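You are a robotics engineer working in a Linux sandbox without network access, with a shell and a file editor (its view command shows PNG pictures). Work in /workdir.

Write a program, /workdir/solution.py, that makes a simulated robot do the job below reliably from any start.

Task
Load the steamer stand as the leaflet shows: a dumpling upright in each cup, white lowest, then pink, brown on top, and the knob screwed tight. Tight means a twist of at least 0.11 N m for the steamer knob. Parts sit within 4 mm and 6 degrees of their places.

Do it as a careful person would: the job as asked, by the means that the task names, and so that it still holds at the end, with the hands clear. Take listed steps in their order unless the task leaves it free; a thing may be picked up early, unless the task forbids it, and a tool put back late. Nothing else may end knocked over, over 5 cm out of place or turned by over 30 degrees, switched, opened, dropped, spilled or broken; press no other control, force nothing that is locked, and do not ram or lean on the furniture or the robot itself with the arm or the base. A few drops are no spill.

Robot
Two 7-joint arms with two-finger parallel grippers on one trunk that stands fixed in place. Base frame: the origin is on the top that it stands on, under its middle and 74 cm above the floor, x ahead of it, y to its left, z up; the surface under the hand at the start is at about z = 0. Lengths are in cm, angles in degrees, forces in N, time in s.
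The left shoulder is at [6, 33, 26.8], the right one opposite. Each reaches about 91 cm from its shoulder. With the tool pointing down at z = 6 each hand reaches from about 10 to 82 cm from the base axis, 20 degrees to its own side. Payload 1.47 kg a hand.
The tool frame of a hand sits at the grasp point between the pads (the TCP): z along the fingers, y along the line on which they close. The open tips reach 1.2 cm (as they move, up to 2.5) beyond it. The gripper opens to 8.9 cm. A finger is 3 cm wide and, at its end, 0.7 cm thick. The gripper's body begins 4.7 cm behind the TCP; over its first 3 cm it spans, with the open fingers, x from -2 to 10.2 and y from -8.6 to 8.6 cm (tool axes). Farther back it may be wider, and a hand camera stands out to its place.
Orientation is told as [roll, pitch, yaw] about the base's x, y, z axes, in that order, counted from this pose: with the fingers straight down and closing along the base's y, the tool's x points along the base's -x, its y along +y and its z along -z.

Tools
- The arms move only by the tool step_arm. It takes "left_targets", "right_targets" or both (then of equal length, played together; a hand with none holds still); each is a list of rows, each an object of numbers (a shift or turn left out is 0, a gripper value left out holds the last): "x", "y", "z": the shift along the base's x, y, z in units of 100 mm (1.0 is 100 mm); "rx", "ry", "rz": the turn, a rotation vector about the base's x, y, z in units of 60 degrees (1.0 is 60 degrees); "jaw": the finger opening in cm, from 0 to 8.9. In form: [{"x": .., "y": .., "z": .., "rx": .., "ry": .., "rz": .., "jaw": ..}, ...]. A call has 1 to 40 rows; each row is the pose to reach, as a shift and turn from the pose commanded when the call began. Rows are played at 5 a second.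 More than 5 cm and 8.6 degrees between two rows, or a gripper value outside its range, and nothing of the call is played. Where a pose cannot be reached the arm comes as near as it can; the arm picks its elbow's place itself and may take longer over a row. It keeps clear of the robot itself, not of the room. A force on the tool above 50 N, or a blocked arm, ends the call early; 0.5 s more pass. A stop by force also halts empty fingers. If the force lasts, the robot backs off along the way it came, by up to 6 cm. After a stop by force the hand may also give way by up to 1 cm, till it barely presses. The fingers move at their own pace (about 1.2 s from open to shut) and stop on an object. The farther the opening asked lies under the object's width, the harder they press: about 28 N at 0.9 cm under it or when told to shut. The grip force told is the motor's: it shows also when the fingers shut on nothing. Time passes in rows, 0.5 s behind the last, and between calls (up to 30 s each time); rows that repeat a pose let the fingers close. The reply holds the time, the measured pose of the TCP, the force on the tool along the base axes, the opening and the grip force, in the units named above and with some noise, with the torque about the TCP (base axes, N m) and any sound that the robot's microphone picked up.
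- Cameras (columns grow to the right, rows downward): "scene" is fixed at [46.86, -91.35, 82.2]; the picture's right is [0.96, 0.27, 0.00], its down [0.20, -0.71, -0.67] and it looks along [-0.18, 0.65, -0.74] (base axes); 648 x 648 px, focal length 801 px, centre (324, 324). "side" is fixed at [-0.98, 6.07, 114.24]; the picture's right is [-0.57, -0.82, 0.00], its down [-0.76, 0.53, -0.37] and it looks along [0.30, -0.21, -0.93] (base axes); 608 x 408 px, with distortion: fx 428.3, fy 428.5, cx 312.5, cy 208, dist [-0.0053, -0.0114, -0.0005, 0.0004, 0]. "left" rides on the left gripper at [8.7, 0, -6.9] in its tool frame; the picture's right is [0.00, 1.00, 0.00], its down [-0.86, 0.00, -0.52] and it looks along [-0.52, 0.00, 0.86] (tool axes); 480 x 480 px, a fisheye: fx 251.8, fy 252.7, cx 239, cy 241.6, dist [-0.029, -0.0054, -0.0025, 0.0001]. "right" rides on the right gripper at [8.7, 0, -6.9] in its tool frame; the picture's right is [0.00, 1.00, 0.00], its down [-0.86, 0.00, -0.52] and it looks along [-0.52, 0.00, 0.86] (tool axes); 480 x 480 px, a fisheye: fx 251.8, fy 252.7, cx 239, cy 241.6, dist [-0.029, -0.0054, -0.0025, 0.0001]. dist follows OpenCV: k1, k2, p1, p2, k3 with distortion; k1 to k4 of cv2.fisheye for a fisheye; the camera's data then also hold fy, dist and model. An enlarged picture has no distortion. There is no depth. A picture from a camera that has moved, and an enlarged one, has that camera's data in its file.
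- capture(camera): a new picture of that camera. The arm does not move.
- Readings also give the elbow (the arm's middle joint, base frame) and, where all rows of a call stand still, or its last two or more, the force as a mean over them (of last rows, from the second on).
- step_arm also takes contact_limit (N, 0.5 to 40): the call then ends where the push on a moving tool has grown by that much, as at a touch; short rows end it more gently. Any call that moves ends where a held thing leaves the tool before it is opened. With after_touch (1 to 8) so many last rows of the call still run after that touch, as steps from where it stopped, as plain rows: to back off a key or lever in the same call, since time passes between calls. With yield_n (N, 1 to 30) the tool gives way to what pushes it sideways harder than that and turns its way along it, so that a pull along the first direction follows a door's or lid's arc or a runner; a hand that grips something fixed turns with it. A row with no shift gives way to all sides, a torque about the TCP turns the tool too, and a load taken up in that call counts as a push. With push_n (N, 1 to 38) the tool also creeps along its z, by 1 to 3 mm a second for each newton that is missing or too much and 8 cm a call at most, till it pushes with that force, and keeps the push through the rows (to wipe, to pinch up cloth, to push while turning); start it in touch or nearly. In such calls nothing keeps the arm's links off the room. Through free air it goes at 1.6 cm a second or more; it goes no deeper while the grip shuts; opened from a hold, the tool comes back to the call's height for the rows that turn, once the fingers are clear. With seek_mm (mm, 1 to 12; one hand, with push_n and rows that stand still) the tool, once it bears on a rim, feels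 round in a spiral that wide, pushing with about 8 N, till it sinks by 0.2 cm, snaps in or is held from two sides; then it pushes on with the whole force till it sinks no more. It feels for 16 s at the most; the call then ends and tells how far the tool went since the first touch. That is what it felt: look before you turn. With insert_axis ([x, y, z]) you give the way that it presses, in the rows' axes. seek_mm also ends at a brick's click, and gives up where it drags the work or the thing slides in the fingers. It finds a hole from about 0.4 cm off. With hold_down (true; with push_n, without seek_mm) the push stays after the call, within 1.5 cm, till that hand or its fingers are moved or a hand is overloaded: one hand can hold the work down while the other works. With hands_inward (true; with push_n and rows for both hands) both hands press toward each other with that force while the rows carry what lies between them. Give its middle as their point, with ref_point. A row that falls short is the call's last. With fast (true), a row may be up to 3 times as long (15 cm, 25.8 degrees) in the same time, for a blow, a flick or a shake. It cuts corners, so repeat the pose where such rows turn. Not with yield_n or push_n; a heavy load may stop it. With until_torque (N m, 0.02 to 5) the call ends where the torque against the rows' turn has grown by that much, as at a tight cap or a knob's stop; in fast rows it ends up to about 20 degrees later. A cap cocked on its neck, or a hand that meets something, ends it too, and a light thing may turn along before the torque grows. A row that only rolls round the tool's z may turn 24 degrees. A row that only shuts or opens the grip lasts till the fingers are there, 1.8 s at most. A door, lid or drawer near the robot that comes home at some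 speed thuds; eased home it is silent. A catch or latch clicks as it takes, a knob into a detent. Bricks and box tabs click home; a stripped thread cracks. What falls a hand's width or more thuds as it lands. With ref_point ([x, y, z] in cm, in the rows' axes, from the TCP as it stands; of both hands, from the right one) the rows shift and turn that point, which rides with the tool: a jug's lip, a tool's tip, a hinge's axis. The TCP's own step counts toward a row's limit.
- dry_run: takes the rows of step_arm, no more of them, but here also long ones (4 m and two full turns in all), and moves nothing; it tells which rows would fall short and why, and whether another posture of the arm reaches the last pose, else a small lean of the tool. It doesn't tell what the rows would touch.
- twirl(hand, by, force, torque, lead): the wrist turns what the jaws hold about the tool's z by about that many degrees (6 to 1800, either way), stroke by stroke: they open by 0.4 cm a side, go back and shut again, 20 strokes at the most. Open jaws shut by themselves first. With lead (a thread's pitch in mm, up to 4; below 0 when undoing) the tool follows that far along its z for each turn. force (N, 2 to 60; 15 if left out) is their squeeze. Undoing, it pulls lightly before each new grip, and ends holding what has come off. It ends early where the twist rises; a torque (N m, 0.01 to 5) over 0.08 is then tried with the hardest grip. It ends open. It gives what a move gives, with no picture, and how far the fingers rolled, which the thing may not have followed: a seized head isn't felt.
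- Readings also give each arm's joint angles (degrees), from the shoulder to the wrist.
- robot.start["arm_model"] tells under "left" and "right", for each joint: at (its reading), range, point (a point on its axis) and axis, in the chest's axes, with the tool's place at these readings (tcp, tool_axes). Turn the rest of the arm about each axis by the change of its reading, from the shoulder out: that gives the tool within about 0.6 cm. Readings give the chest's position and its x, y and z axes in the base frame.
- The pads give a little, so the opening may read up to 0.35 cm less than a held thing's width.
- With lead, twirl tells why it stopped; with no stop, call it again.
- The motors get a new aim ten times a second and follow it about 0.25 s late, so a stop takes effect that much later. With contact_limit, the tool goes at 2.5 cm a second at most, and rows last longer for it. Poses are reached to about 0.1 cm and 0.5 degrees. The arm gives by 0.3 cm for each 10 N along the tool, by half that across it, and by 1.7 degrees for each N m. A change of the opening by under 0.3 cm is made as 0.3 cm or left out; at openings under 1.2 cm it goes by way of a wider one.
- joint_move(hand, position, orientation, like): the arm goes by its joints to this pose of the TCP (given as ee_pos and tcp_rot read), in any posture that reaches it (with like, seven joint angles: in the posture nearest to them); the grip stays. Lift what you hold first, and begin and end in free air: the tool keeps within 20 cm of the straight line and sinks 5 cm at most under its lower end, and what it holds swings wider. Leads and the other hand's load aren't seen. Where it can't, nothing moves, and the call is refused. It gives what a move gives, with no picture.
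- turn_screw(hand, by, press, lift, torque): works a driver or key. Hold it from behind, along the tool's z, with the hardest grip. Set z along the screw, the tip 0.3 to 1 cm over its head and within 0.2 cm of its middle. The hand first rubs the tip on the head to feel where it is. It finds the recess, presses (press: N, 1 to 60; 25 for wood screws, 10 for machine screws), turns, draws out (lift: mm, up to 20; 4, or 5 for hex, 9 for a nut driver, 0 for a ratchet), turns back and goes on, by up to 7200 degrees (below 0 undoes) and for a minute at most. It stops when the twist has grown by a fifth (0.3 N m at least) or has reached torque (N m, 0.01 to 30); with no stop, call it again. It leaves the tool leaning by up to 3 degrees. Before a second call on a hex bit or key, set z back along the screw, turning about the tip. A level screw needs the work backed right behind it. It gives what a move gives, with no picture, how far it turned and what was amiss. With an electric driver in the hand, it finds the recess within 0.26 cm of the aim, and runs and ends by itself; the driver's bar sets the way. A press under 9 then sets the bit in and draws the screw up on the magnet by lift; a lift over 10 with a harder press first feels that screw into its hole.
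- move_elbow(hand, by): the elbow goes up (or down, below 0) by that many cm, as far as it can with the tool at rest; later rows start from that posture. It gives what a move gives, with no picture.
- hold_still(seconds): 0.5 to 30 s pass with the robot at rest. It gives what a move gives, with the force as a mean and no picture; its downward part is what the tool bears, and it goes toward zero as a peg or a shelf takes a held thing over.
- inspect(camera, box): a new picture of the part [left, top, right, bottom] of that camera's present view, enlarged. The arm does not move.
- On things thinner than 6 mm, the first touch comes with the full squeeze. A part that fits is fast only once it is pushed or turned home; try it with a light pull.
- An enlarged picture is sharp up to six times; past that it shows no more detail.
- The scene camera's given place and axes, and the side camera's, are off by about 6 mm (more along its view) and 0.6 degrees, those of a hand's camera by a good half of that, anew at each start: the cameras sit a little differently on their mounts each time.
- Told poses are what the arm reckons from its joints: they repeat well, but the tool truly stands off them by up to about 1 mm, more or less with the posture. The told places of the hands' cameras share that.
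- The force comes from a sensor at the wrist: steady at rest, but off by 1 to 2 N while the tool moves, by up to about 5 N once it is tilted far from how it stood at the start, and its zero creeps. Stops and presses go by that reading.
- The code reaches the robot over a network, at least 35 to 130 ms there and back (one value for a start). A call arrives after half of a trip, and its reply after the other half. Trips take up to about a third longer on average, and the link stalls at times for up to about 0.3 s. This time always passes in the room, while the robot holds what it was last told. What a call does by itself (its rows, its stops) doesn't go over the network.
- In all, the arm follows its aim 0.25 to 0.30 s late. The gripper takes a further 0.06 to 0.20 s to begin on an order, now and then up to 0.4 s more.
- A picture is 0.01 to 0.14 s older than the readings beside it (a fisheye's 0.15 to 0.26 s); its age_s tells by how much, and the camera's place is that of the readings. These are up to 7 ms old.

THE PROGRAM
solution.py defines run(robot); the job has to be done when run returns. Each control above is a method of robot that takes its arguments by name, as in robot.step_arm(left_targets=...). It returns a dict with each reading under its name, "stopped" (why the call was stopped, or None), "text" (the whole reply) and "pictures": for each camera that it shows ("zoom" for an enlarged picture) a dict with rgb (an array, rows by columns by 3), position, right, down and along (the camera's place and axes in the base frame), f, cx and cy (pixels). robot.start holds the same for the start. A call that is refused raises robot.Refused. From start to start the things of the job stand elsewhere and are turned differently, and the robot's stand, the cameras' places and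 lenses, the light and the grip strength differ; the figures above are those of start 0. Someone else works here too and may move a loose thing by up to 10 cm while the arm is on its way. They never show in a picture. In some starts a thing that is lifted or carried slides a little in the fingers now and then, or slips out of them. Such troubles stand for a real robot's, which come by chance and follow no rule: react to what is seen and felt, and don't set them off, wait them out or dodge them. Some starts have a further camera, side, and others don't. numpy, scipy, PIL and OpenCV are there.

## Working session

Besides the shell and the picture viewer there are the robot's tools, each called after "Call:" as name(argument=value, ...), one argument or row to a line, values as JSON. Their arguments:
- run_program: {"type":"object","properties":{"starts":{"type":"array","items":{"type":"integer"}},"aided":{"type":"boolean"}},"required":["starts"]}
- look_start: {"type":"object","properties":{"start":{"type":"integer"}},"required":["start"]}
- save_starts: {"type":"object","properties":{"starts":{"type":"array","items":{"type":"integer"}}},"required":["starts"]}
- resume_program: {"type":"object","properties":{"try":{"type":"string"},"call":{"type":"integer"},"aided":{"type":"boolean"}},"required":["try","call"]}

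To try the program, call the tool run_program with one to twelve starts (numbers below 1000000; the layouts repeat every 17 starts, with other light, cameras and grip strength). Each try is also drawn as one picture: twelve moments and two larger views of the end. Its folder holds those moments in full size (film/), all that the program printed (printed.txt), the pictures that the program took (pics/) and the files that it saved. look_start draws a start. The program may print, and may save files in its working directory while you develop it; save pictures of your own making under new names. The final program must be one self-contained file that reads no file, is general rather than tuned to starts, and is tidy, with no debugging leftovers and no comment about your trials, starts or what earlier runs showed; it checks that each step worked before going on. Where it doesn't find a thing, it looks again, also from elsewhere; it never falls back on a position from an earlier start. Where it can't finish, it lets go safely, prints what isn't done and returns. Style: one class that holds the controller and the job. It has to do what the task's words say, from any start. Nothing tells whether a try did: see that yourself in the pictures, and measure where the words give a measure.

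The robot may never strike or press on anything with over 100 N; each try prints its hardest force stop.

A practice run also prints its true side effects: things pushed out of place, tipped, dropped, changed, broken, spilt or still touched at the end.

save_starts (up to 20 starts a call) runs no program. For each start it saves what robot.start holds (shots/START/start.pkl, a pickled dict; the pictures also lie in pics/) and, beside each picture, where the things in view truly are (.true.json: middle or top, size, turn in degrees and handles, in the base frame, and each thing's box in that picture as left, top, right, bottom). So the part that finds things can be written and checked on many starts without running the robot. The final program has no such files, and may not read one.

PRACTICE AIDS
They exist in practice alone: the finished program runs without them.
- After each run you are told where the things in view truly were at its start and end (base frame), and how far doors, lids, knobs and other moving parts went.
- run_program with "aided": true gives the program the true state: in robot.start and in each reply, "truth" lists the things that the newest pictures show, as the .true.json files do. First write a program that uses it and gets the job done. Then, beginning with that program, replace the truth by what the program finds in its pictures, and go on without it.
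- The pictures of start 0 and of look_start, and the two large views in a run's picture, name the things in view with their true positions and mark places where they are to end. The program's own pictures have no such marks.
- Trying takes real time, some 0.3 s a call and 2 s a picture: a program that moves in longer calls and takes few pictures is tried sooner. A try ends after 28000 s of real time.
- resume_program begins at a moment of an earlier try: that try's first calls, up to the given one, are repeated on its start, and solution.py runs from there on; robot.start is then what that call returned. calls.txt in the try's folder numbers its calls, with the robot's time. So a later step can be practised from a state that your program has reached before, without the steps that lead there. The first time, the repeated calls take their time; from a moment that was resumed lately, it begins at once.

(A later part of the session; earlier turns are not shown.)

```bash
cd /workdir && cat src/70_look.py src/80_map.py
```

```text
    # ------------------------------------------------------------------ pictures

    def as_view(self, picture):
        """A picture of the working hand's camera with its corrected pose and its edges."""
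        told = np.array([picture["right"], picture["down"], picture["along"]])
        view = dict(told=(np.array(picture["position"]), Rotation.from_matrix(told).as_matrix()),
                    focal=np.array([picture["f"], picture.get("fy", picture["f"])]),
                    centre=np.array([picture["cx"], picture["cy"]]), fisheye=picture.get("dist"),
                    rgb=picture["rgb"], tool=self.pose(self.hand), opening=self.opening(self.hand),
                    joints={hand: self.joints(hand) for hand in self.arm}, **edge_field(tones(picture["rgb"])))
        return self.corrected(view, self.mount)

    @staticmethod
    def corrected(view, mount):
        """The view with its told pose shifted and turned by mount, in the camera's axes."""
        place, axes = view["told"]
        return dict(view, place=place + mount[:3] @ axes, axes=spun(mount[3:]) @ axes)

    def camera_at(self, place, rot):
        """The wide view that the working hand's camera has with the tool at this pose."""
        was, faced = self.wide["tool"]
        told, axes = self.wide["told"]
        carry = rot @ faced.T
        return self.corrected(dict(self.wide, told=(place + carry @ (told - was), axes @ carry.T)), self.mount)

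    def capture(self):
        return self.as_view(self.call("capture", camera=self.hand)["pictures"][self.hand])

    def enlarge(self, centre, radius):
        """A picture of a ball's worth of the scene, enlarged unless it is wide already."""
        view = self.camera_at(*self.pose(self.hand))
        sideways = np.linalg.svd([centre - view["place"]])[2][1:]
        pixels = project(view, centre + ring(radius, np.arange(0, 360, 30))[:, :2] @ sideways)
        half = max(np.ptp(pixels, axis=0).max() / 2, 30)
        if half > 135:
            return self.capture()
        middle = np.clip((pixels.min(0) + pixels.max(0)) / 2, half, np.array(view["rgb"].shape[1::-1]) - half)
        box = [int(round(v)) for v in (*(middle - half), *(middle + half))]
        return self.as_view(self.call("inspect", camera=self.hand, box=box)["pictures"]["zoom"])

    def go_and_look(self, spot, height, tilt, back=0.0, azimuths=range(0, 360, 15)):
        """Bring the camera to a height over spot, back cm aside, with the hand leaning by tilt."""
        rots = leaning(np.array(azimuths), tilt)
        was, faced = self.wide["tool"]
        eyes = np.r_[spot[:2], 0] + ring(back, azimuths, height)
        _, q = self.postures(self.hand, eyes - rots @ (faced.T @ (self.wide["told"][0] - was)), rots)
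        self.travel_to_any(self.hand, q)

    def unhidden(self, view, points, things):
        """Which points the view shows past the robot, the room and these things."""
        cover = [body_balls(thing["kind"], thing["place"], thing["rot"]) for thing in things]
        for hand, q in view["joints"].items():
            centres, radii, _ = self.arm_balls(hand, q, hand_balls(view["opening"] if hand == self.hand else 8.9))
            cover.append(np.c_[centres[0], radii])
        cover = np.vstack(cover) - [*view["place"], 0]
        cover = cover[np.linalg.norm(cover[:, :3], axis=1) > cover[:, 3] + 1.5]
        away, sight = np.linalg.norm(cover[:, :3], axis=1), unit(points - view["place"])
        along, length = sight @ cover[:, :3].T, np.linalg.norm(points - view["place"], axis=-1, keepdims=True)
        hit = (along > 0) & (along < length) & (away ** 2 - along ** 2 < (cover[:, 3] + 0.02 * away) ** 2)
        way = points[..., None, :] - sight[..., None, :] * np.minimum(np.arange(0, 25, 4.0), length)[..., None]
        return ~hit.any(-1) & (self.gap_to_room(way).min(-1) > -0.5) & in_picture(view, points)

    # ------------------------------------------------------------------ measuring

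    def fit(self, thing, views, freedom, reach, calibrate=False):
        """Fit a thing's outline to the edges in views: its foot, its axes and the mean agreement.

        The columns of freedom are the likely shifts and turns (6 rows), about its foot. With
        calibrate, the camera's place on its mount is fitted too.
        """
        others = [other for other in self.things if other is not thing and other["kind"] != "stand"
                  and other.get("tier", 9) >= thing.get("tier", 0) + (other["kind"] == "plate")]
        loose = np.array([0.4, 0.4, 0.7, 0.4, 0.4, 0.4] if calibrate else [])
        x = np.zeros(len(loose) + freedom.shape[1])

        def unpack(x):
            change = freedom @ x[len(loose):]
            mount = self.mount + x[:6] * loose if calibrate else self.mount
            foot, rot = thing["place"] + change[:3], spun(change[3:]) @ thing["rot"]
            seen = [self.corrected(view, mount) for view in views]
            return mount, foot, rot, [(view, *outline(thing["kind"], foot, rot, view["place"])) for view in seen]

        def misfit(x):
            off = np.concatenate([((project(view, points) - pixels) * normals).sum(1) for (view, points, _), (pixels, normals, _)
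                                  in zip(unpack(x)[3], edges)]) * 3 / reach
            return np.r_[weights * np.sign(off) * np.sqrt(np.log1p(off ** 2)), x * 0.7]

        while reach > 0.1:
            edges = [nearest_edges(*shown, reach) for shown in unpack(x)[3]]
            visible = np.concatenate([self.unhidden(view, points, others) for view, points, _ in unpack(x)[3]])
            weights = visible * np.concatenate([weight for *_, weight in edges])
            x = least_squares(misfit, x, method="lm", diff_step=1e-4, max_nfev=150).x
            reach *= 0.7
        self.mount, foot, rot, shown = unpack(x)
        support = np.concatenate([np.max([agreement(view, points + nudge, tangents) for nudge in
                                          np.outer([-0.06, 0, 0.06], [1, 1, 1])[:, None] * unit(np.cross(tangents, points - view["place"]))], 0)
                                  for view, points, tangents in shown])
        return foot, rot, (support * visible).sum() / max(visible.sum(), 0.25 * len(visible))

    def slide(self, thing, view, reach, yaws=(0,)):
        """The thing shifted over the table, and turned, to where its outline suits the view best."""
        shifts = grid((-reach, reach + 0.01), (-reach, reach + 0.01), 0.1).reshape(-1, 1, 3)
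        best = (-9, thing)
        for yaw in yaws:
            rot = turn(2, yaw) @ thing["rot"]
            points, tangents = outline(thing["kind"], thing["place"], rot, view["place"])
            keep = in_picture(view, points)
            if keep.any():
                score = agreement(view, points[keep] + shifts, tangents[keep]).mean(1)
                if score.max() > best[0]:
                    best = score.max(), dict(thing, place=thing["place"] + shifts[score.argmax(), 0], rot=rot)
        return best[1]

    def measure(self, thing, view=None, reach=1.0, yaws=(0,)):
        """Look at a standing thing and bring its pose up to date; False if it is not there."""
        size = {"plate": PLATE_RADIUS, "stand": FOOT_RADIUS}.get(thing["kind"], 2.2)
        view = view or self.enlarge(thing["place"] + 1.4 * UP, size + reach)
        before = dict(thing)
        thing.update(self.slide(thing, view, reach, yaws))
        freedom = np.diag([0.5, 0.5, 0.02, 0, 0, 10])[:, [0, 1, 2, 5] if thing["kind"] == "plate" else [0, 1]]
        thing["place"], thing["rot"], support = self.fit(thing, [view], freedom, 0.3)
        self.note("measure", thing, view, support)
        if support < 0.45:
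            thing.update(before)
        return support >= 0.45

    def measure_held(self, view=None):
        """Look at the thing in the fingers and bring its pose there up to date; False if it is gone."""
        thing, (tool, axes) = self.held, self.pose(self.hand)
        thing["place"], thing["rot"] = tool + axes @ thing["in_hand"][0], axes @ thing["in_hand"][1]
        plate = thing["kind"] == "plate"
        view = view or self.enlarge(thing["place"] + 1.5 * UP, 9 if plate else 3)
        pinch = tool + axes[:, 2] * 1.5 - thing["place"]
        turns = [(axes[:, 1], 3 if plate else 2)] + [(axes[:, 0], 0.5), (thing["rot"][:, 2], 3)] * plate
        freedom = np.array([np.r_[axes[:, k] * size, 0, 0, 0] for k, size in enumerate((0.2, 0.1, 0.2))]
                           + [np.r_[np.cross(pinch, axis * np.radians(size)), axis * size] for axis, size in turns]).T
        foot, rot, support = self.fit(thing, [view], freedom, 0.6)
        self.note("held", dict(thing, place=foot, rot=rot), view, support)
        if support >= 0.4:
            thing.update(place=foot, rot=rot, in_hand=((foot - tool) @ axes, axes.T @ rot))
        return support >= 0.4

    def note(self, *what):
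        pass

    def calibrate(self):
        """Find how the camera sits on its mount, from a plate seen from several sides."""
        plate = min(self.loose("plate"), key=lambda thing: apart(thing["place"], (34, -12)), default=None)
        if plate is None:
            raise Setback("no plate is in sight")
        views, toward = [], heading(self.arm[self.hand]["points"][0] - plate["place"])
        for height, tilt, back, side, spread in ((26, -20, -3, 0, 180), (23, 0, 9, -110, 30), (23, 0, 9, 0, 30),
                                                 (23, 0, 9, 110, 30), (16, 35, 16, 0, 180)):
            try:
                self.go_and_look(plate["place"], height, tilt, back, toward + side + np.arange(-spread, spread + 1, 15))
            except Setback:
                continue
            self.settle()
            views.append(self.enlarge(plate["place"] + DECK * UP, PLATE_RADIUS + 1))
        if len(views) < 3:
            raise Setback("the camera cannot be brought round a plate")
        self.mount = np.zeros(6)
        plate["place"], plate["rot"], support = self.fit(plate, views, np.diag([1, 1, 0.01, 0, 0, 10])[:, [0, 1, 2, 5]], 1.1, True)
        self.note("calibrate", plate, views, support)
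        if support < 0.5:
            self.mount = np.zeros(6)
            raise Setback("the plate did not stay still while the camera was calibrated")

    # ------------------------------------------------------------------ mapping the table

    def survey(self, scatter=0.0):
        """Wide pictures of the whole table from above."""
        views = []
        for eye in ((20, -5), (42, -5), (36, -33), (38, -56), (16, -58)):
            try:
                self.go_and_look(eye + self.rng.uniform(-scatter, scatter, 2), 46 - scatter, -20)
            except Setback:
                continue
            views.append(self.capture())
        if not views:
            raise Setback("the arm cannot get above the table")
        return views

    def map_room(self, views):
        """Find the leaflet and the counter, and with them the wall and the shelf."""
        def best(kind, places, yaws):
            places, found = places.reshape(-1, 1, 3), []
            for rot in turn(2, yaws):
                points, tangents = outline(kind, places, rot, None)
                score = sum((agreement(view, points, tangents) * in_picture(view, points)).mean(1) for view in views)
                found.append((score.max(), places[score.argmax(), 0], rot))
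            score, place, rot = max(found, key=lambda row: row[0])
            if score < 0.9:
                raise Setback("the %s was not found" % kind)
            return place, rot

        x, y, _ = best("leaflet", grid((45, 66), (-75, -20), 0.4), [0])[0]
        leaflet = best("leaflet", grid((x - 2, x + 2), (y - 2, y + 2), 0.2), np.arange(-5, 5.1))
        x, y, _ = best("counter", grid((5, 25), (-100, -45), 0.3), [0])[0]
        wall = leaflet[0][0] + LEAFLET_RISE[0] + 3.5
        self.leaflet = leaflet
        self.blocks = MAST + [((wall, -300, 0), (200, 300, 200)), ((x - 0.3, -300, 0), (200, y + 0.1, COUNTER_TOP + 0.2)),
                              ((wall - 26, -300, 44), (200, y - 3, 200))]

    def overhead(self, views, z):
        """The views laid over each other on the level z: edge directions, and colours against the table's."""
        field = tone = total = 0
        cells, coarse = MAP + z * UP, MAP[2::5, 2::5] + z * UP
        stack = [thing for thing in self.things if "tier" in thing and thing["place"][2] > z]
        for view in views:
            view = self.corrected(view, self.mount)
            weight = self.unhidden(view, coarse, stack) * np.clip(unit(view["place"] - coarse)[..., 2] - 0.55, 0, 1) ** 2
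            weight = cv2.resize(weight.astype(np.float32), MAP.shape[1::-1])[..., None]
            seen = tones(sample(view["rgb"], project(view, cells)))
            if (weight > 0.02).any():
                field = field + edge_field(seen)["direction"] * weight
                tone = tone + (seen - np.median(seen[weight[..., 0] > 0.02], 0)) * weight
                total = total + weight
        return field / (total + 0.005), tone / (total + 1e-6)

    def map_things(self, views):
        """Find the stand, the tray and everything that is not on the stand yet."""
        def turned(field, cell):
            window = cv2.getRectSubPix(field[..., 0], (91, 91), (float(cell[1]), float(cell[0]))), cv2.getRectSubPix(
                field[..., 1], (91, 91), (float(cell[1]), float(cell[0])))
            rots = turn(2, np.arange(0, 90, 3.0))
            cups = circles(*[(x, y, 0, CUP_RADIUS, 60) for x, y, _ in CUPS])
            return max(rots, key=lambda rot: match(np.dstack(window), cups[0] @ rot.T, cups[1] @ rot.T)[45, 45])

        def discs_in(field, circle):
            bases = [np.zeros(3)] + [arm["points"][0] for arm in self.arm.values()]
            return [cell for cell in peaks(match(field, *circle), 4, 0.48) if min(apart(MAP[cell], base) for base in bases) > 10]

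        rim = circles((0, 0, 0, PLATE_RADIUS - 0.05, 200))
        top = self.plates[-1] if self.plates else None
        field = self.overhead(views, top["place"][2] + DECK if top else FOOT_TOP)[0]
        cells = discs_in(field, rim if top else circles((0, 0, 0, FOOT_RADIUS, 200)))
        if top:
            cells = sorted((cell for cell in cells if apart(MAP[cell], top["place"]) < 12),
                           key=lambda cell: apart(MAP[cell], top["place"]))
        if not cells:
            raise Setback("the stand was not found")
        if top:
            spin = wrap(heading(turned(field, cells[0])[:, 0]) - heading(top["rot"][:, 0]), 90)
            self.shift_stack(top["place"], MAP[cells[0]], spin if abs(spin) > 4 else 0)
        else:
            self.stand = dict(kind="stand", place=MAP[cells[0]], rot=np.eye(3), tier=-1)
            self.things = [self.stand]
        self.things = [thing for thing in self.things if "tier" in thing]

        field, tone = self.overhead(views, DECK)
        for cell in discs_in(field, rim):
            if len(self.plates) + len(self.loose("plate")) < 3 and apart(MAP[cell], self.stand["place"]) > 8:
                self.things.append(dict(kind="plate", place=MAP[cell], rot=turned(field, cell)))
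        discs = [(thing["place"], PLATE_RADIUS if thing["kind"] == "plate" else FOOT_RADIUS)
                 for thing in self.things if thing["kind"] in EDGES]
        border = max(place[1] + radius for place, radius in discs) if self.border is None else self.border

        self.tray = None
        leaf = cv2.morphologyEx((tone[..., 1] < -0.3).astype(np.uint8), cv2.MORPH_OPEN, np.ones((5, 5)))
        count, labels, stats, _ = cv2.connectedComponentsWithStats(leaf)
        if count > 1 and stats[1:, 4].max() * MAP_PITCH ** 2 > 200:
            centre, size, yaw = cv2.minAreaRect(MAP[labels == 1 + stats[1:, 4].argmax()][:, :2].astype(np.float32))
            self.tray = np.r_[centre, 0], turn(2, yaw + 90 * (size[1] > size[0]))

        score = np.maximum(*[match(field, *circles((0, 0, 0, radius, 48))) for radius in (1.5, 1.72)])
        tone = cv2.GaussianBlur(tone, (0, 0), 0.55 / MAP_PITCH)
        for cell in peaks(score, 2, 0.4):
            kind, off = likeness(tone[cell])
            if (off < 2.2 - 0.9 * (score[cell] < 0.55) and MAP[cell][1] < border
                    and all(apart(MAP[cell], place) > radius + 0.3 for place, radius in discs)
                    and sum(thing["kind"] == kind for thing in self.things) < (1 if kind == "knob" else 4)):
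                self.things.append(dict(kind=kind, place=self.on_ground(MAP[cell]), rot=np.eye(3)))
        self.note("map", views)

    def fence_off(self):
        """Whatever stands to the left of the steamer's parts belongs to someone else: keep off it."""
        self.border = max(plate["place"][1] for plate in self.loose("plate")) + PLATE_RADIUS + 0.5
        self.blocks = self.blocks + [((8, self.border, 0), (80, 200, 9)), ((self.leaflet[0][0], self.border + 3, 0), (80, 200, 27))]
        self.clutter = HUB_TOP

    def on_ground(self, place):
        """The place at the height of what lies under it."""
        return np.r_[place[:2], TRAY_FLOOR if self.tray and self.outside_tray(place) < -1 else 0]

    def loose(self, kind):
        return [thing for thing in self.things if thing["kind"] == kind and "tier" not in thing]

    def shift_stack(self, was, now, spin, but=None):
        """Move the stand and its load as its axis went from was to now and it turned by spin."""
        for thing in self.things:
            if "tier" in thing and thing is not but:
                thing["place"] = np.r_[now[:2], was[2]] + turn(2, spin) @ (thing["place"] - was)
                thing["rot"] = turn(2, spin) @ thing["rot"]
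```

```bash
cd /workdir && cat src/90_job.py dev/build.sh dev/dbg.py dev/e7.py
```

```text
    # ------------------------------------------------------------------ handling

    @staticmethod
    def grip(tilt, height, x, z):
        """A thing's foot in the tool frame when its axis passes (x, 0, z) at this height."""
        return np.array([x, 0, z]) - leaning(0, tilt).T @ UP * height

    def hover(self, ways):
        """Go to the top of the first of these ways that the arm can get to."""
        for way in sorted(ways, key=lambda way: way["cost"] + np.linalg.norm(way["q"] - self.joints(self.hand)) / 400)[:4]:
            if self.travel(self.hand, way["q"]):
                self.settle()
                return way
        raise Setback("the arm finds no way there")

    def pick(self, thing, plan, opening, squeeze):
        """Take a standing thing along one of the ways that plan() offers."""
        self.set_jaw(opening)
        for _ in range(3):
            was = thing["place"]
            way = self.hover(plan())
            if not self.measure(thing, reach=1.2, yaws=(-3, 0, 3) if thing["kind"] == "plate" else (0,)):
                raise Setback("the %s is not where it was" % thing["kind"])
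            if apart(was, thing["place"]) < 0.8:
                break
        goal = thing["place"] - way["rot"] @ way["offset"]
        self.glide(goal + 3.5 * UP, way["rot"], rest=1)
        if self.glide(goal, pace=0.5, rest=1, contact_limit=4)["stopped"]:
            raise Setback("the fingers met something on their way to the %s" % thing["kind"])
        self.set_jaw(squeeze, 2)
        self.note("gripped", thing)
        tool, axes = self.pose(self.hand)
        thing["in_hand"] = (thing["place"] - tool) @ axes, axes.T @ thing["rot"]
        self.held = thing
        self.glide(goal + 7 * UP, pace=1.2, rest=2)
        if not self.measure_held():
            raise Setback("the %s did not come along" % thing["kind"])

    def carrying(self, foot, yaws, rise, opening, slack=0.15):
        """Ways to set the held thing down upright at foot, turned to one of the yaws."""
        offset, rot = self.held["in_hand"]
        return self.stations(foot, offset, turn(2, yaws) @ rot.T, rise, opening, self.held["kind"], slack=slack)

    def hold_at(self, foot, yaw=None, **options):
        """Bring the held thing's foot to a place, upright, and turned to yaw if one is given."""
        offset, rot = self.held["in_hand"]
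        now = self.pose(self.hand)[1] @ rot
        righted = Rotation.align_vectors(UP, now[:, 2])[0].as_matrix() @ now
        if yaw is not None:
            righted = turn(2, wrap(yaw - heading(righted[:, 0]), 90)) @ righted
        return self.glide(foot - righted @ rot.T @ offset, righted @ rot.T, **options)

    def let_go(self, opening):
        thing, (tool, axes) = self.held, self.pose(self.hand)
        thing["place"], thing["rot"] = tool + axes @ thing["in_hand"][0], axes @ thing["in_hand"][1]
        self.set_jaw(opening, 2)
        self.held = None

    def top(self):
        return self.plates[-1] if self.plates else self.stand

    def measure_stack(self, view=None):
        """Look at the top of the stack and bring the poses of all its parts up to date."""
        top = self.top()
        was, faced = top["place"], heading(top["rot"][:, 0])
        if not self.measure(top, view, 0.8):
            raise Setback("the stand is not where it was")
        top["place"][2] = was[2]
        self.shift_stack(was, top["place"], wrap(heading(top["rot"][:, 0]) - faced), but=top)

    # ------------------------------------------------------------------ the job

    def add_plate(self):
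        tier = len(self.plates)
        seat = COLLAR_TOP + tier * HUB_TOP
        rise = ROD_TOP + 1.0 - seat
        azimuths = np.arange(0, 360, 10.0)
        offset, rots = self.grip(37, 4.05, -0.3, 1.0), leaning(azimuths, 37)
        onto = self.stations(self.stand["place"] + seat * UP, offset, rots, rise, 3.2, "plate")

        def plan(plate):
            ways = []
            for way in self.stations(plate["place"], offset, rots, 7, 3.6, "plate", plate):
                costs = [last["cost"] for last in onto if not self.plates or abs(wrap(heading(
                    (last["rot"] @ way["rot"].T @ plate["rot"])[:, 0]) - heading(self.top()["rot"][:, 0]), 90)) <= 5]
                if costs:
                    ways.append(dict(way, cost=way["cost"] + min(costs)))
            return ways

        if self.held is None:
            plate = min(self.loose("plate"), key=lambda plate: apart(plate["place"], self.stand["place"]), default=None)
            if plate is None:
                raise Setback("no plate is in sight")
            self.pick(plate, lambda: plan(plate), 3.6, 0)
        plate = self.held
        yaws = heading(self.top()["rot"][:, 0]) + np.arange(0, 360, 90 if self.plates else 10)
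        self.hover(self.carrying(self.stand["place"] + seat * UP, yaws, rise, 3.2))
        for _ in range(3):
            view = self.capture()
            if not self.measure_held(view):
                raise Setback("the plate is no longer in the fingers")
            self.measure_stack(view)
            off = apart(plate["place"], self.stand["place"])
            self.hold_at(self.stand["place"] + (ROD_TOP + 0.7) * UP, yaws[0] if self.plates else None, rest=3)
            if off < 0.15:
                break
        self.note("over", plate)
        goal = self.stand["place"] + (seat - 0.3) * UP
        for _ in range(6):
            here = self.pose(self.hand)[0]
            foot = here + self.pose(self.hand)[1] @ plate["in_hand"][0]
            self.note("down", plate, foot)
            if foot[2] < seat + 0.25:
                break
            self.glide(here - (foot[2] - goal[2]) * UP, pace=0.5, contact_limit=5)
        else:
            raise Setback("the plate does not slide down the rod")
        self.let_go(3.2)
        plate.update(tier=tier, place=self.stand["place"] + seat * UP, rot=turn(2, heading(plate["rot"][:, 0])))
        self.plates.append(plate)
        self.glide(self.pose(self.hand)[0] + rise * UP, rest=2)
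        self.measure_stack()

    def add_dumpling(self, colour, cup):
        plate = self.top()
        rise = ROD_TOP + 0.5 - plate["place"][2]
        azimuths = np.arange(0, 360, 10.0)

        def seat():
            return plate["place"] + plate["rot"] @ CUPS[cup]

        def plan(dumpling):
            ways = []
            for tilt, extra in ((20, 0), (14, 0), (27, 0.5), (33, 1)):
                offset, rots = self.grip(tilt, 1.3, 0.7, 2.45), leaning(azimuths, tilt)
                onto = self.stations(seat() + 0.4 * UP, offset, rots, rise, 3.9, colour, slack=-0.1)
                if onto:
                    ways += [dict(way, cost=way["cost"] + onto[0]["cost"] + extra)
                             for way in self.stations(dumpling["place"], offset, rots, 7, 4.6, colour, dumpling)]
                if any(way["cost"] < 5 for way in ways):
                    break
            return ways

        if self.held is None:
            dumpling = min(self.loose(colour), key=lambda thing: apart(thing["place"], seat()), default=None)
            if dumpling is None:
                raise Setback("no %s dumpling is in sight" % colour)
            self.pick(dumpling, lambda: plan(dumpling), 4.6, 3.0)
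        dumpling = self.held
        self.hover(self.carrying(seat() + 0.4 * UP, azimuths, rise, 3.9, -0.1))
        self.measure_stack()
        self.hold_at(seat() + 4 * UP, rest=2)
        view = self.capture()
        if not self.measure_held(view):
            raise Setback("the dumpling is no longer in the fingers")
        self.measure_stack(view)
        self.hold_at(seat() + 2 * UP)
        self.hold_at(seat() + 0.4 * UP, pace=0.4, rest=1, contact_limit=4)
        self.note("lowered", dumpling, seat())
        self.let_go(3.9)
        dumpling.update(tier=plate["tier"], cup=cup, place=seat(), rot=np.eye(3))
        self.glide(self.pose(self.hand)[0] + 4 * UP, pace=1.0)
        self.glide(self.pose(self.hand)[0] + (rise - 4) * UP, rest=2)
        self.note("placed", dumpling, seat())

    def get_ready(self):
        self.travel("left", PARKED)
        views = self.survey()
        self.map_room(views)
        self.map_things(views)
        self.clutter = 9.0
        self.calibrate()
        self.map_room(views)
        self.map_things(views)
        self.fence_off()
#!/bin/bash
# usage: build.sh [dev scripts...]
cd /workdir; cat src/*.py "$@" > solution.py; python -m pyflakes solution.py 2>/dev/null; python -c "import ast;ast.parse(open('solution.py').read())"


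import pickle, time
np.set_printoptions(precision=2, suppress=True, linewidth=190)


class Dev(Steamer):
    log = []

    def truth(s, thing):
        name = {'plate': 'steamer plate', 'stand': 'steamer stand'}.get(thing['kind'], thing['kind'])
        L = [t for t in s.state.get('truth') or [] if name in t['name']]
        if not L: return ''
        h = {'plate': 2.3, 'stand': 8.1}.get(thing['kind'], 1.6); c = thing['place'] + thing['rot'][:, 2] * h
        t = min(L, key=lambda t: np.linalg.norm(t['centre'] - c))
        y = ' dyaw %.0f' % wrap(heading(thing['rot'][:, 0]) - t['yaw'], 90) if thing['kind'] == 'plate' else ''
        return 'est-true %s tilt %.0f/%s%s' % (c - t['centre'], np.degrees(np.arccos(min(thing['rot'][2, 2], 1))), t['tilt'], y)

    def note(s, what, *a):
        d = s.state; head = '%6.1f %-9s' % (d['t'], what)
        slim = lambda v: {k: x for k, x in v.items() if k not in ('energy', 'direction')}
        if what in ('measure', 'held'):
            print(head, '#%d' % len(s.log), a[0]['kind'], a[0]['place'], 'sup %.2f' % a[2], s.truth(a[0]))
            s.log.append(dict(what=what, thing=dict(a[0]), view=slim(a[1]), things=[dict(t) for t in s.things if t is not a[0]], truth=d.get('truth'), mount=s.mount))
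        elif what == 'calibrate': print(head, s.mount, len(a[1]), 'sup %.2f' % a[2], s.truth(a[0]))
        elif what == 'map':
            print(head, ' '.join('%s(%.0f,%.0f)' % (t['kind'][:2], *t['place'][:2]) for t in s.things if 'tier' not in t or t is s.stand))
            s.log.append(dict(what=what, views=[slim(v) for v in a[0]], things=[dict(t) for t in s.things], mount=s.mount))
        elif what == 'placed':
            s.measure(dict(a[0]))
        else:
            print(head, a[0]['kind'] if a and isinstance(a[0], dict) else '', *[x for x in a if not isinstance(x, dict)], 'w', d['right_opening'], 'g', d['right_grasp_force'], 'F', d['right_contact_force'], 'T', d['right_ft_torque'], d['stopped'] or '')

    def dump(s):
        pickle.dump(s.log, open('log.pkl', 'wb'))

    def call(s, name, **a):
        try: r = Steamer.call(s, name, **a)
        except s.robot.Refused as e:
            print('       REFUSED', name, str(e)[:200], s.joints('right'), np.array(a.get('like', []))); raise
        if name == 'joint_move' and abs(s.joints(a['hand']) - a['like']).max() > 5: print('       POSTURE', s.joints(a['hand']), np.array(a['like']))
        return r

    def route(s, hand, a, b, barred, lean):
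        t = time.process_time(); c = Steamer.route(s, hand, a, b, barred, lean)
        if c is None or len(c) > 4 or time.process_time() - t > 3: print('       ROUTE', c and len(c), a, b, s.travel_gap(hand, np.array([a, b])), '%.1fs' % (time.process_time() - t))
        return c


def run(robot):
    s = Dev(robot)
    try:
        s.get_ready()
        for colour in COLOURS:
            s.add_plate()
            for cup in range(4):
                s.add_dumpling(colour, cup)
    except Setback as e:
        print('SETBACK', e)
    finally:
        s.dump(); print('cpu', time.process_time())
```

```bash
cd /workdir && dev/build.sh dev/dbg.py dev/e7.py && cat dev/lib.py dev/fake.py && nproc
```

```text
import glob,pickle,time,sys,types,os
os.environ.setdefault('OMP_NUM_THREADS','1')
exec(''.join(open(f).read() for f in sorted(glob.glob('/workdir/src/*.py'))))
sys.path.insert(0,'/workdir/dev')
from montage import mont
np.set_printoptions(precision=2,suppress=True,linewidth=170)
SHIFT={0:0,1:-20,2:0,3:-10,4:-10,5:0,6:0,7:-20,8:-20,9:-20,10:-5,11:-15,12:-20,13:0,14:-20,15:-10,16:-20}
def draw(view,pts,col=(0,255,0),im=None,k=1):
    if im is None: im=cv2.resize(view['rgb'][:,:,::-1],None,fx=k,fy=k,interpolation=cv2.INTER_CUBIC)
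    for u in project(view,np.reshape(pts,(-1,3))):
        if np.isfinite(u).all() and abs(u).max()<5000: cv2.circle(im,tuple(int(x) for x in ((u+.5)*k-.5)*16),16,col,-1,cv2.LINE_AA,4)
    return im
SURV=[0,1,2,3,4,5,6,7,8,9,10,12]
def survey(s): return pickle.load(open(f'/workdir/runs/008_start{s}/survey.pkl','rb'))
exec(open('dev/t9.py').read().split("if __name__")[0]); import json
np.set_printoptions(precision=0)
def truth_of(n):
    T={}
    for f in glob.glob(f'/workdir/shots/{n}/pics/*.true.json'):
        for t in json.load(open(f))['things']: T[(t['name'],tuple(t['centre']))]=t
    return list(T.values())
KNOBS={0:(44,-17),1:(48,-46),2:(56,-45),3:(51,-36),4:(37,-38),5:(65,-42),6:(48,-23),7:(26,-43),8:(18,-32),9:(42,-45),10:(38,-22),12:(43,-37),11:(27.6,-40.7)}
class Fake(Steamer):
    jm=0; V=False; worst=0; deg=0
    def put(s,h,q):
        p,R=s.tool_at(h,np.array(q)); s.state[h+'_joint angles']=np.array(q); s.state[h+'_ee_pos']=p[0]; s.state[h+'_tcp_rot']=Rotation.from_matrix(R[0]@TOOL_DOWN).as_euler('xyz',degrees=True)
    def call(s,name,**a):
        if name=='joint_move': s.deg+=abs(s.joints(a['hand'])-a['like']).max(); s.put(a['hand'],a['like']); s.jm+=1
        if name=='step_arm':
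            r=a['right_targets'][-1]
            if 'jaw' in r: s.state['right_opening']=max(r['jaw'],1.8); s.state['right_grasp_force']=28 if r['jaw']<2 else 3
            d=np.array([r.get(k,0) for k in 'xyz'])*10
            if d.any():
                tr,ok=s.follow('right',s.joints('right'),d,int(np.linalg.norm(d)/2)+1); s.put('right',tr[0,-1])
                if not ok[0] or s.joint_room('right',tr[0]).min()<-4: print('      glide trouble',tr[0,-1])
        s.state['stopped']=None
        return dict(stopped=None)
    def enlarge(s,*a): return 1
    def capture(s): return 1
    def measure(s,*a,**k): return True
    def measure_held(s,view=None):
        t,(p,R)=s.held,s.pose('right'); t['place'],t['rot']=p+R@t['in_hand'][0],R@t['in_hand'][1]; return True
    def hover(s,ways):
        j=s.jm; t=time.process_time(); w=Steamer.hover(s,ways)
        if s.V or w['cost']>(5 if s.held is None else 2.5) or s.jm-j>3 or w['q'][5]<0: print('     ','put ' if s.held else 'pick',s.pose('right')[0],'tilt %.0f'%tilt_of(w['rot']@TOOL_DOWN),'cost %.1f'%w['cost'],w['q'],'moves',s.jm-j,'%.1fs'%(time.process_time()-t))
        return w
    def route(s,*a):
        c=Steamer.route(s,*a)
        if c is None: print('      no route',a[1],a[2],a[4])
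        return c
def make(n):
    d=pickle.load(open(f'shots/{n}/start.pkl','rb')); s=Fake(types.SimpleNamespace(start=d,Refused=KeyError)); sh=SHIFT[n]
    s.put('left',PARKED); s.put('right',[0,-10,0,110,0,80,0.])
    s.things=[dict(kind=t['name'].replace('steamer ','').replace(' dumpling',''),place=np.array([*t['centre'][:2],t['foot_top_z'][0]]),rot=turn(2,t['yaw'])) for t in truth_of(n)]
    if n in KNOBS: s.things.append(dict(kind='knob',place=np.r_[KNOBS[n],0.],rot=np.eye(3)))
    s.stand=[t for t in s.things if t['kind']=='stand'][0]; s.stand['tier']=-1
    s.leaflet=np.array([54.8,-35.5+sh-(2 if n in(1,4) else 0),0]),np.eye(3); s.tray=np.array([36.5,-42.5+sh,0]),np.eye(3)
    s.blocks=MAST+[((73.3,-300,0),(200,300,200)),((11,-300,0),(200,-59.9+sh,16.9)),((47.3,-300,44),(200,-63+sh,200))]; s.fence_off(); return s
if __name__=='__main__':
  for n in map(int,sys.argv[1:]):
    s=make(n); t0=time.process_time(); print(n,len(s.things),flush=True)
    try:
        for c in COLOURS:
            s.add_plate()
            for cup in range(4):
                if s.loose(c): s.add_dumpling(c,cup)
    except Setback as e: print('   SETBACK',e,c,cup if s.plates else '',s.held and s.held['kind'],[t['place'] for t in s.loose(c)])
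    print('   moves',s.jm,'deg %.0f'%s.deg,'cpu %.0f'%(time.process_time()-t0),flush=True)
2
```

Call:
run_program(
  starts=[0],
  aided=true,
)

```text
start 0: the program ran to its end; ended at 261 s after 208 calls; force stops 0; side effects: ds pink1 is still touched; picture: runs/011_start0/film.png
truly, at the start (base frame, cm): steamer stand middle [13.7, -10.9, 8.1], turned 18.0 degrees; steamer plate middle [18.6, 13.0, 2.3], turned -64.0 degrees; white dumpling middle [12.8, -22.5, 1.6], turned 114.0 degrees; white dumpling middle [55.4, -48.2, 1.6], turned 118.0 degrees; white dumpling middle [30.7, -56.9, 1.6], turned -24.0 degrees; white dumpling middle [37.8, -35.9, 2.0], turned -145.0 degrees; steamer plate middle [47.7, 16.5, 2.3], turned -70.0 degrees; pink dumpling middle [49.7, -17.5, 1.6], turned 71.0 degrees; pink dumpling middle [27.0, -29.3, 1.6], turned -90.0 degrees; pink dumpling middle [43.8, -22.8, 1.6], turned 77.0 degrees; pink dumpling middle [37.4, -21.6, 1.6], turned -112.0 degrees; steamer plate middle [45.5, -2.2, 2.3], turned -50.0 degrees; brown dumpling middle [29.0, -40.1, 2.0], turned -43.0 degrees; brown dumpling middle [47.2, -44.2, 2.0], turned -29.0 degrees; brown dumpling middle [33.9, -46.2, 2.0], turned -96.0 degrees; brown dumpling middle [19.7, -48.8, 1.6], turned -107.0 degrees
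truly, at the end (base frame, cm): steamer stand middle [13.6, -10.9, 8.1], turned 18.0 degrees; steamer plate middle [13.6, -10.9, 3.5], turned -10.0 degrees; white dumpling middle [14.5, -6.1, 3.1], turned 114.0 degrees; white dumpling middle [18.4, -11.6, 3.1], turned -144.0 degrees; white dumpling middle [13.0, -15.4, 3.1], turned -122.0 degrees; white dumpling middle [8.7, -10.3, 3.1], turned -20.0 degrees; steamer plate middle [47.7, 16.5, 2.3], turned -70.0 degrees; pink dumpling middle [49.7, -17.5, 1.6], turned 71.0 degrees; pink dumpling middle [38.2, -3.2, 18.8], turned -148.0 degrees; pink dumpling middle [43.8, -22.8, 1.6], turned 77.0 degrees; pink dumpling middle [37.4, -21.6, 1.6], turned -112.0 degrees; steamer plate middle [13.6, -11.0, 8.1], turned -100.0 degrees; brown dumpling middle [29.0, -40.1, 2.0], turned -43.0 degrees; brown dumpling middle [47.2, -44.2, 2.0], turned -29.0 degrees; brown dumpling middle [33.9, -46.2, 2.0], turned -96.0 degrees; brown dumpling middle [19.7, -48.8, 1.6], turned -107.0 degrees
t found no way there; nothing moved [ -28.5   -4.5    8.2  150.8 -151.7  -44.7 -132.7] [ 15.52 -16.38   4.34 143.4  -75.8   23.49 -66.4 ]
       REFUSED joint_move it found no way there; nothing moved [ -28.   -11.8    8.8  147.4 -154.2  -54.3 -126.7] [ 15.62 -19.14   4.77 145.2  -77.    14.33 -63.46]
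       REFUSED joint_move it found no way there; nothing moved [ -28.   -11.8    8.8  147.4 -154.2  -54.3 -126.7] [ 15.77 -20.03   4.64 141.7  -77.05  18.69 -63.4 ]
       REFUSED joint_move it found no way there; nothing moved [ -28.   -11.8    8.8  147.4 -154.2  -54.3 -126.7] [ 12.98 -19.39   8.24 145.3  -77.03  14.23 -68.27]
       REFUSED joint_move it found no way there; nothing moved [ -28.   -11.8    8.8  147.4 -154.2  -54.3 -126.7] [ 12.93 -20.27   8.05 141.81 -77.11  18.58 -68.52]
       REFUSED joint_move it found no way there; nothing moved [ -27.7  -17.1    9.   142.7 -155.7  -63.4 -122. ] [ 12.92 -22.03   8.53 142.92 -77.74   9.62 -66.04]
       REFUSED joint_move it found no way there; nothing moved [ -27.7  -17.1    9.   142.7 -155.7  -63.4 -122. ] [ 13.08 -22.92   8.15 139.46 -77.86  14.03 -66.17]
       REFUSED joint_move it found no way there; nothing moved [ -27.7  -17.1    9.   142.7 -155.7  -63.4 -122. ] [ 18.75 -22.     1.15 142.94 -77.8    9.69 -56.16]
       REFUSED joint_move it found no way there; nothing moved [ -27.7  -17.1    9.   142.7 -155.7  -63.4 -122. ] [ 18.79 -22.88   1.32 139.45 -77.74  14.04 -55.93]
       REFUSED joint_move it found no way there; nothing moved [  16.7  -16.6    9.2  148.9 -106.2  -14.3  -73.3] [ 63.73 -16.65   6.64 156.09 -55.02  35.39 -26.27]
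       REFUSED joint_move it found no way there; nothing moved [  16.7  -16.6    9.2  148.9 -106.2  -14.3  -73.3] [ 40.95 -21.75   1.25 146.04 -53.05  34.24 -31.81]
       REFUSED joint_move it found no way there; nothing moved [  16.7  -16.6    9.2  148.9 -106.2  -14.3  -73.3] [ 33.66 -23.21   4.56 147.39 -48.23  33.36 -22.86]
       REFUSED joint_move it found no way there; nothing moved [  16.7  -16.6    9.2  148.9 -106.2  -14.3  -73.3] [ 33.64 -24.08   4.44 143.88 -48.39  37.69 -22.23]
       REFUSED joint_move it found no way there; nothing moved [  16.7  -16.6    9.2  148.9 -106.2  -14.3  -73.3] [ 27.13 -39.26 -19.01 159.6  -73.35  28.34 -34.27]
       REFUSED joint_move it found no way there; nothing moved [  16.7  -16.6    9.2  148.9 -106.2  -14.3  -73.3] [  4.79 -30.99 -15.57 175.   -62.44   7.57 -41.55]
SETBACK the arm finds no way there
cpu 19.102217171
```

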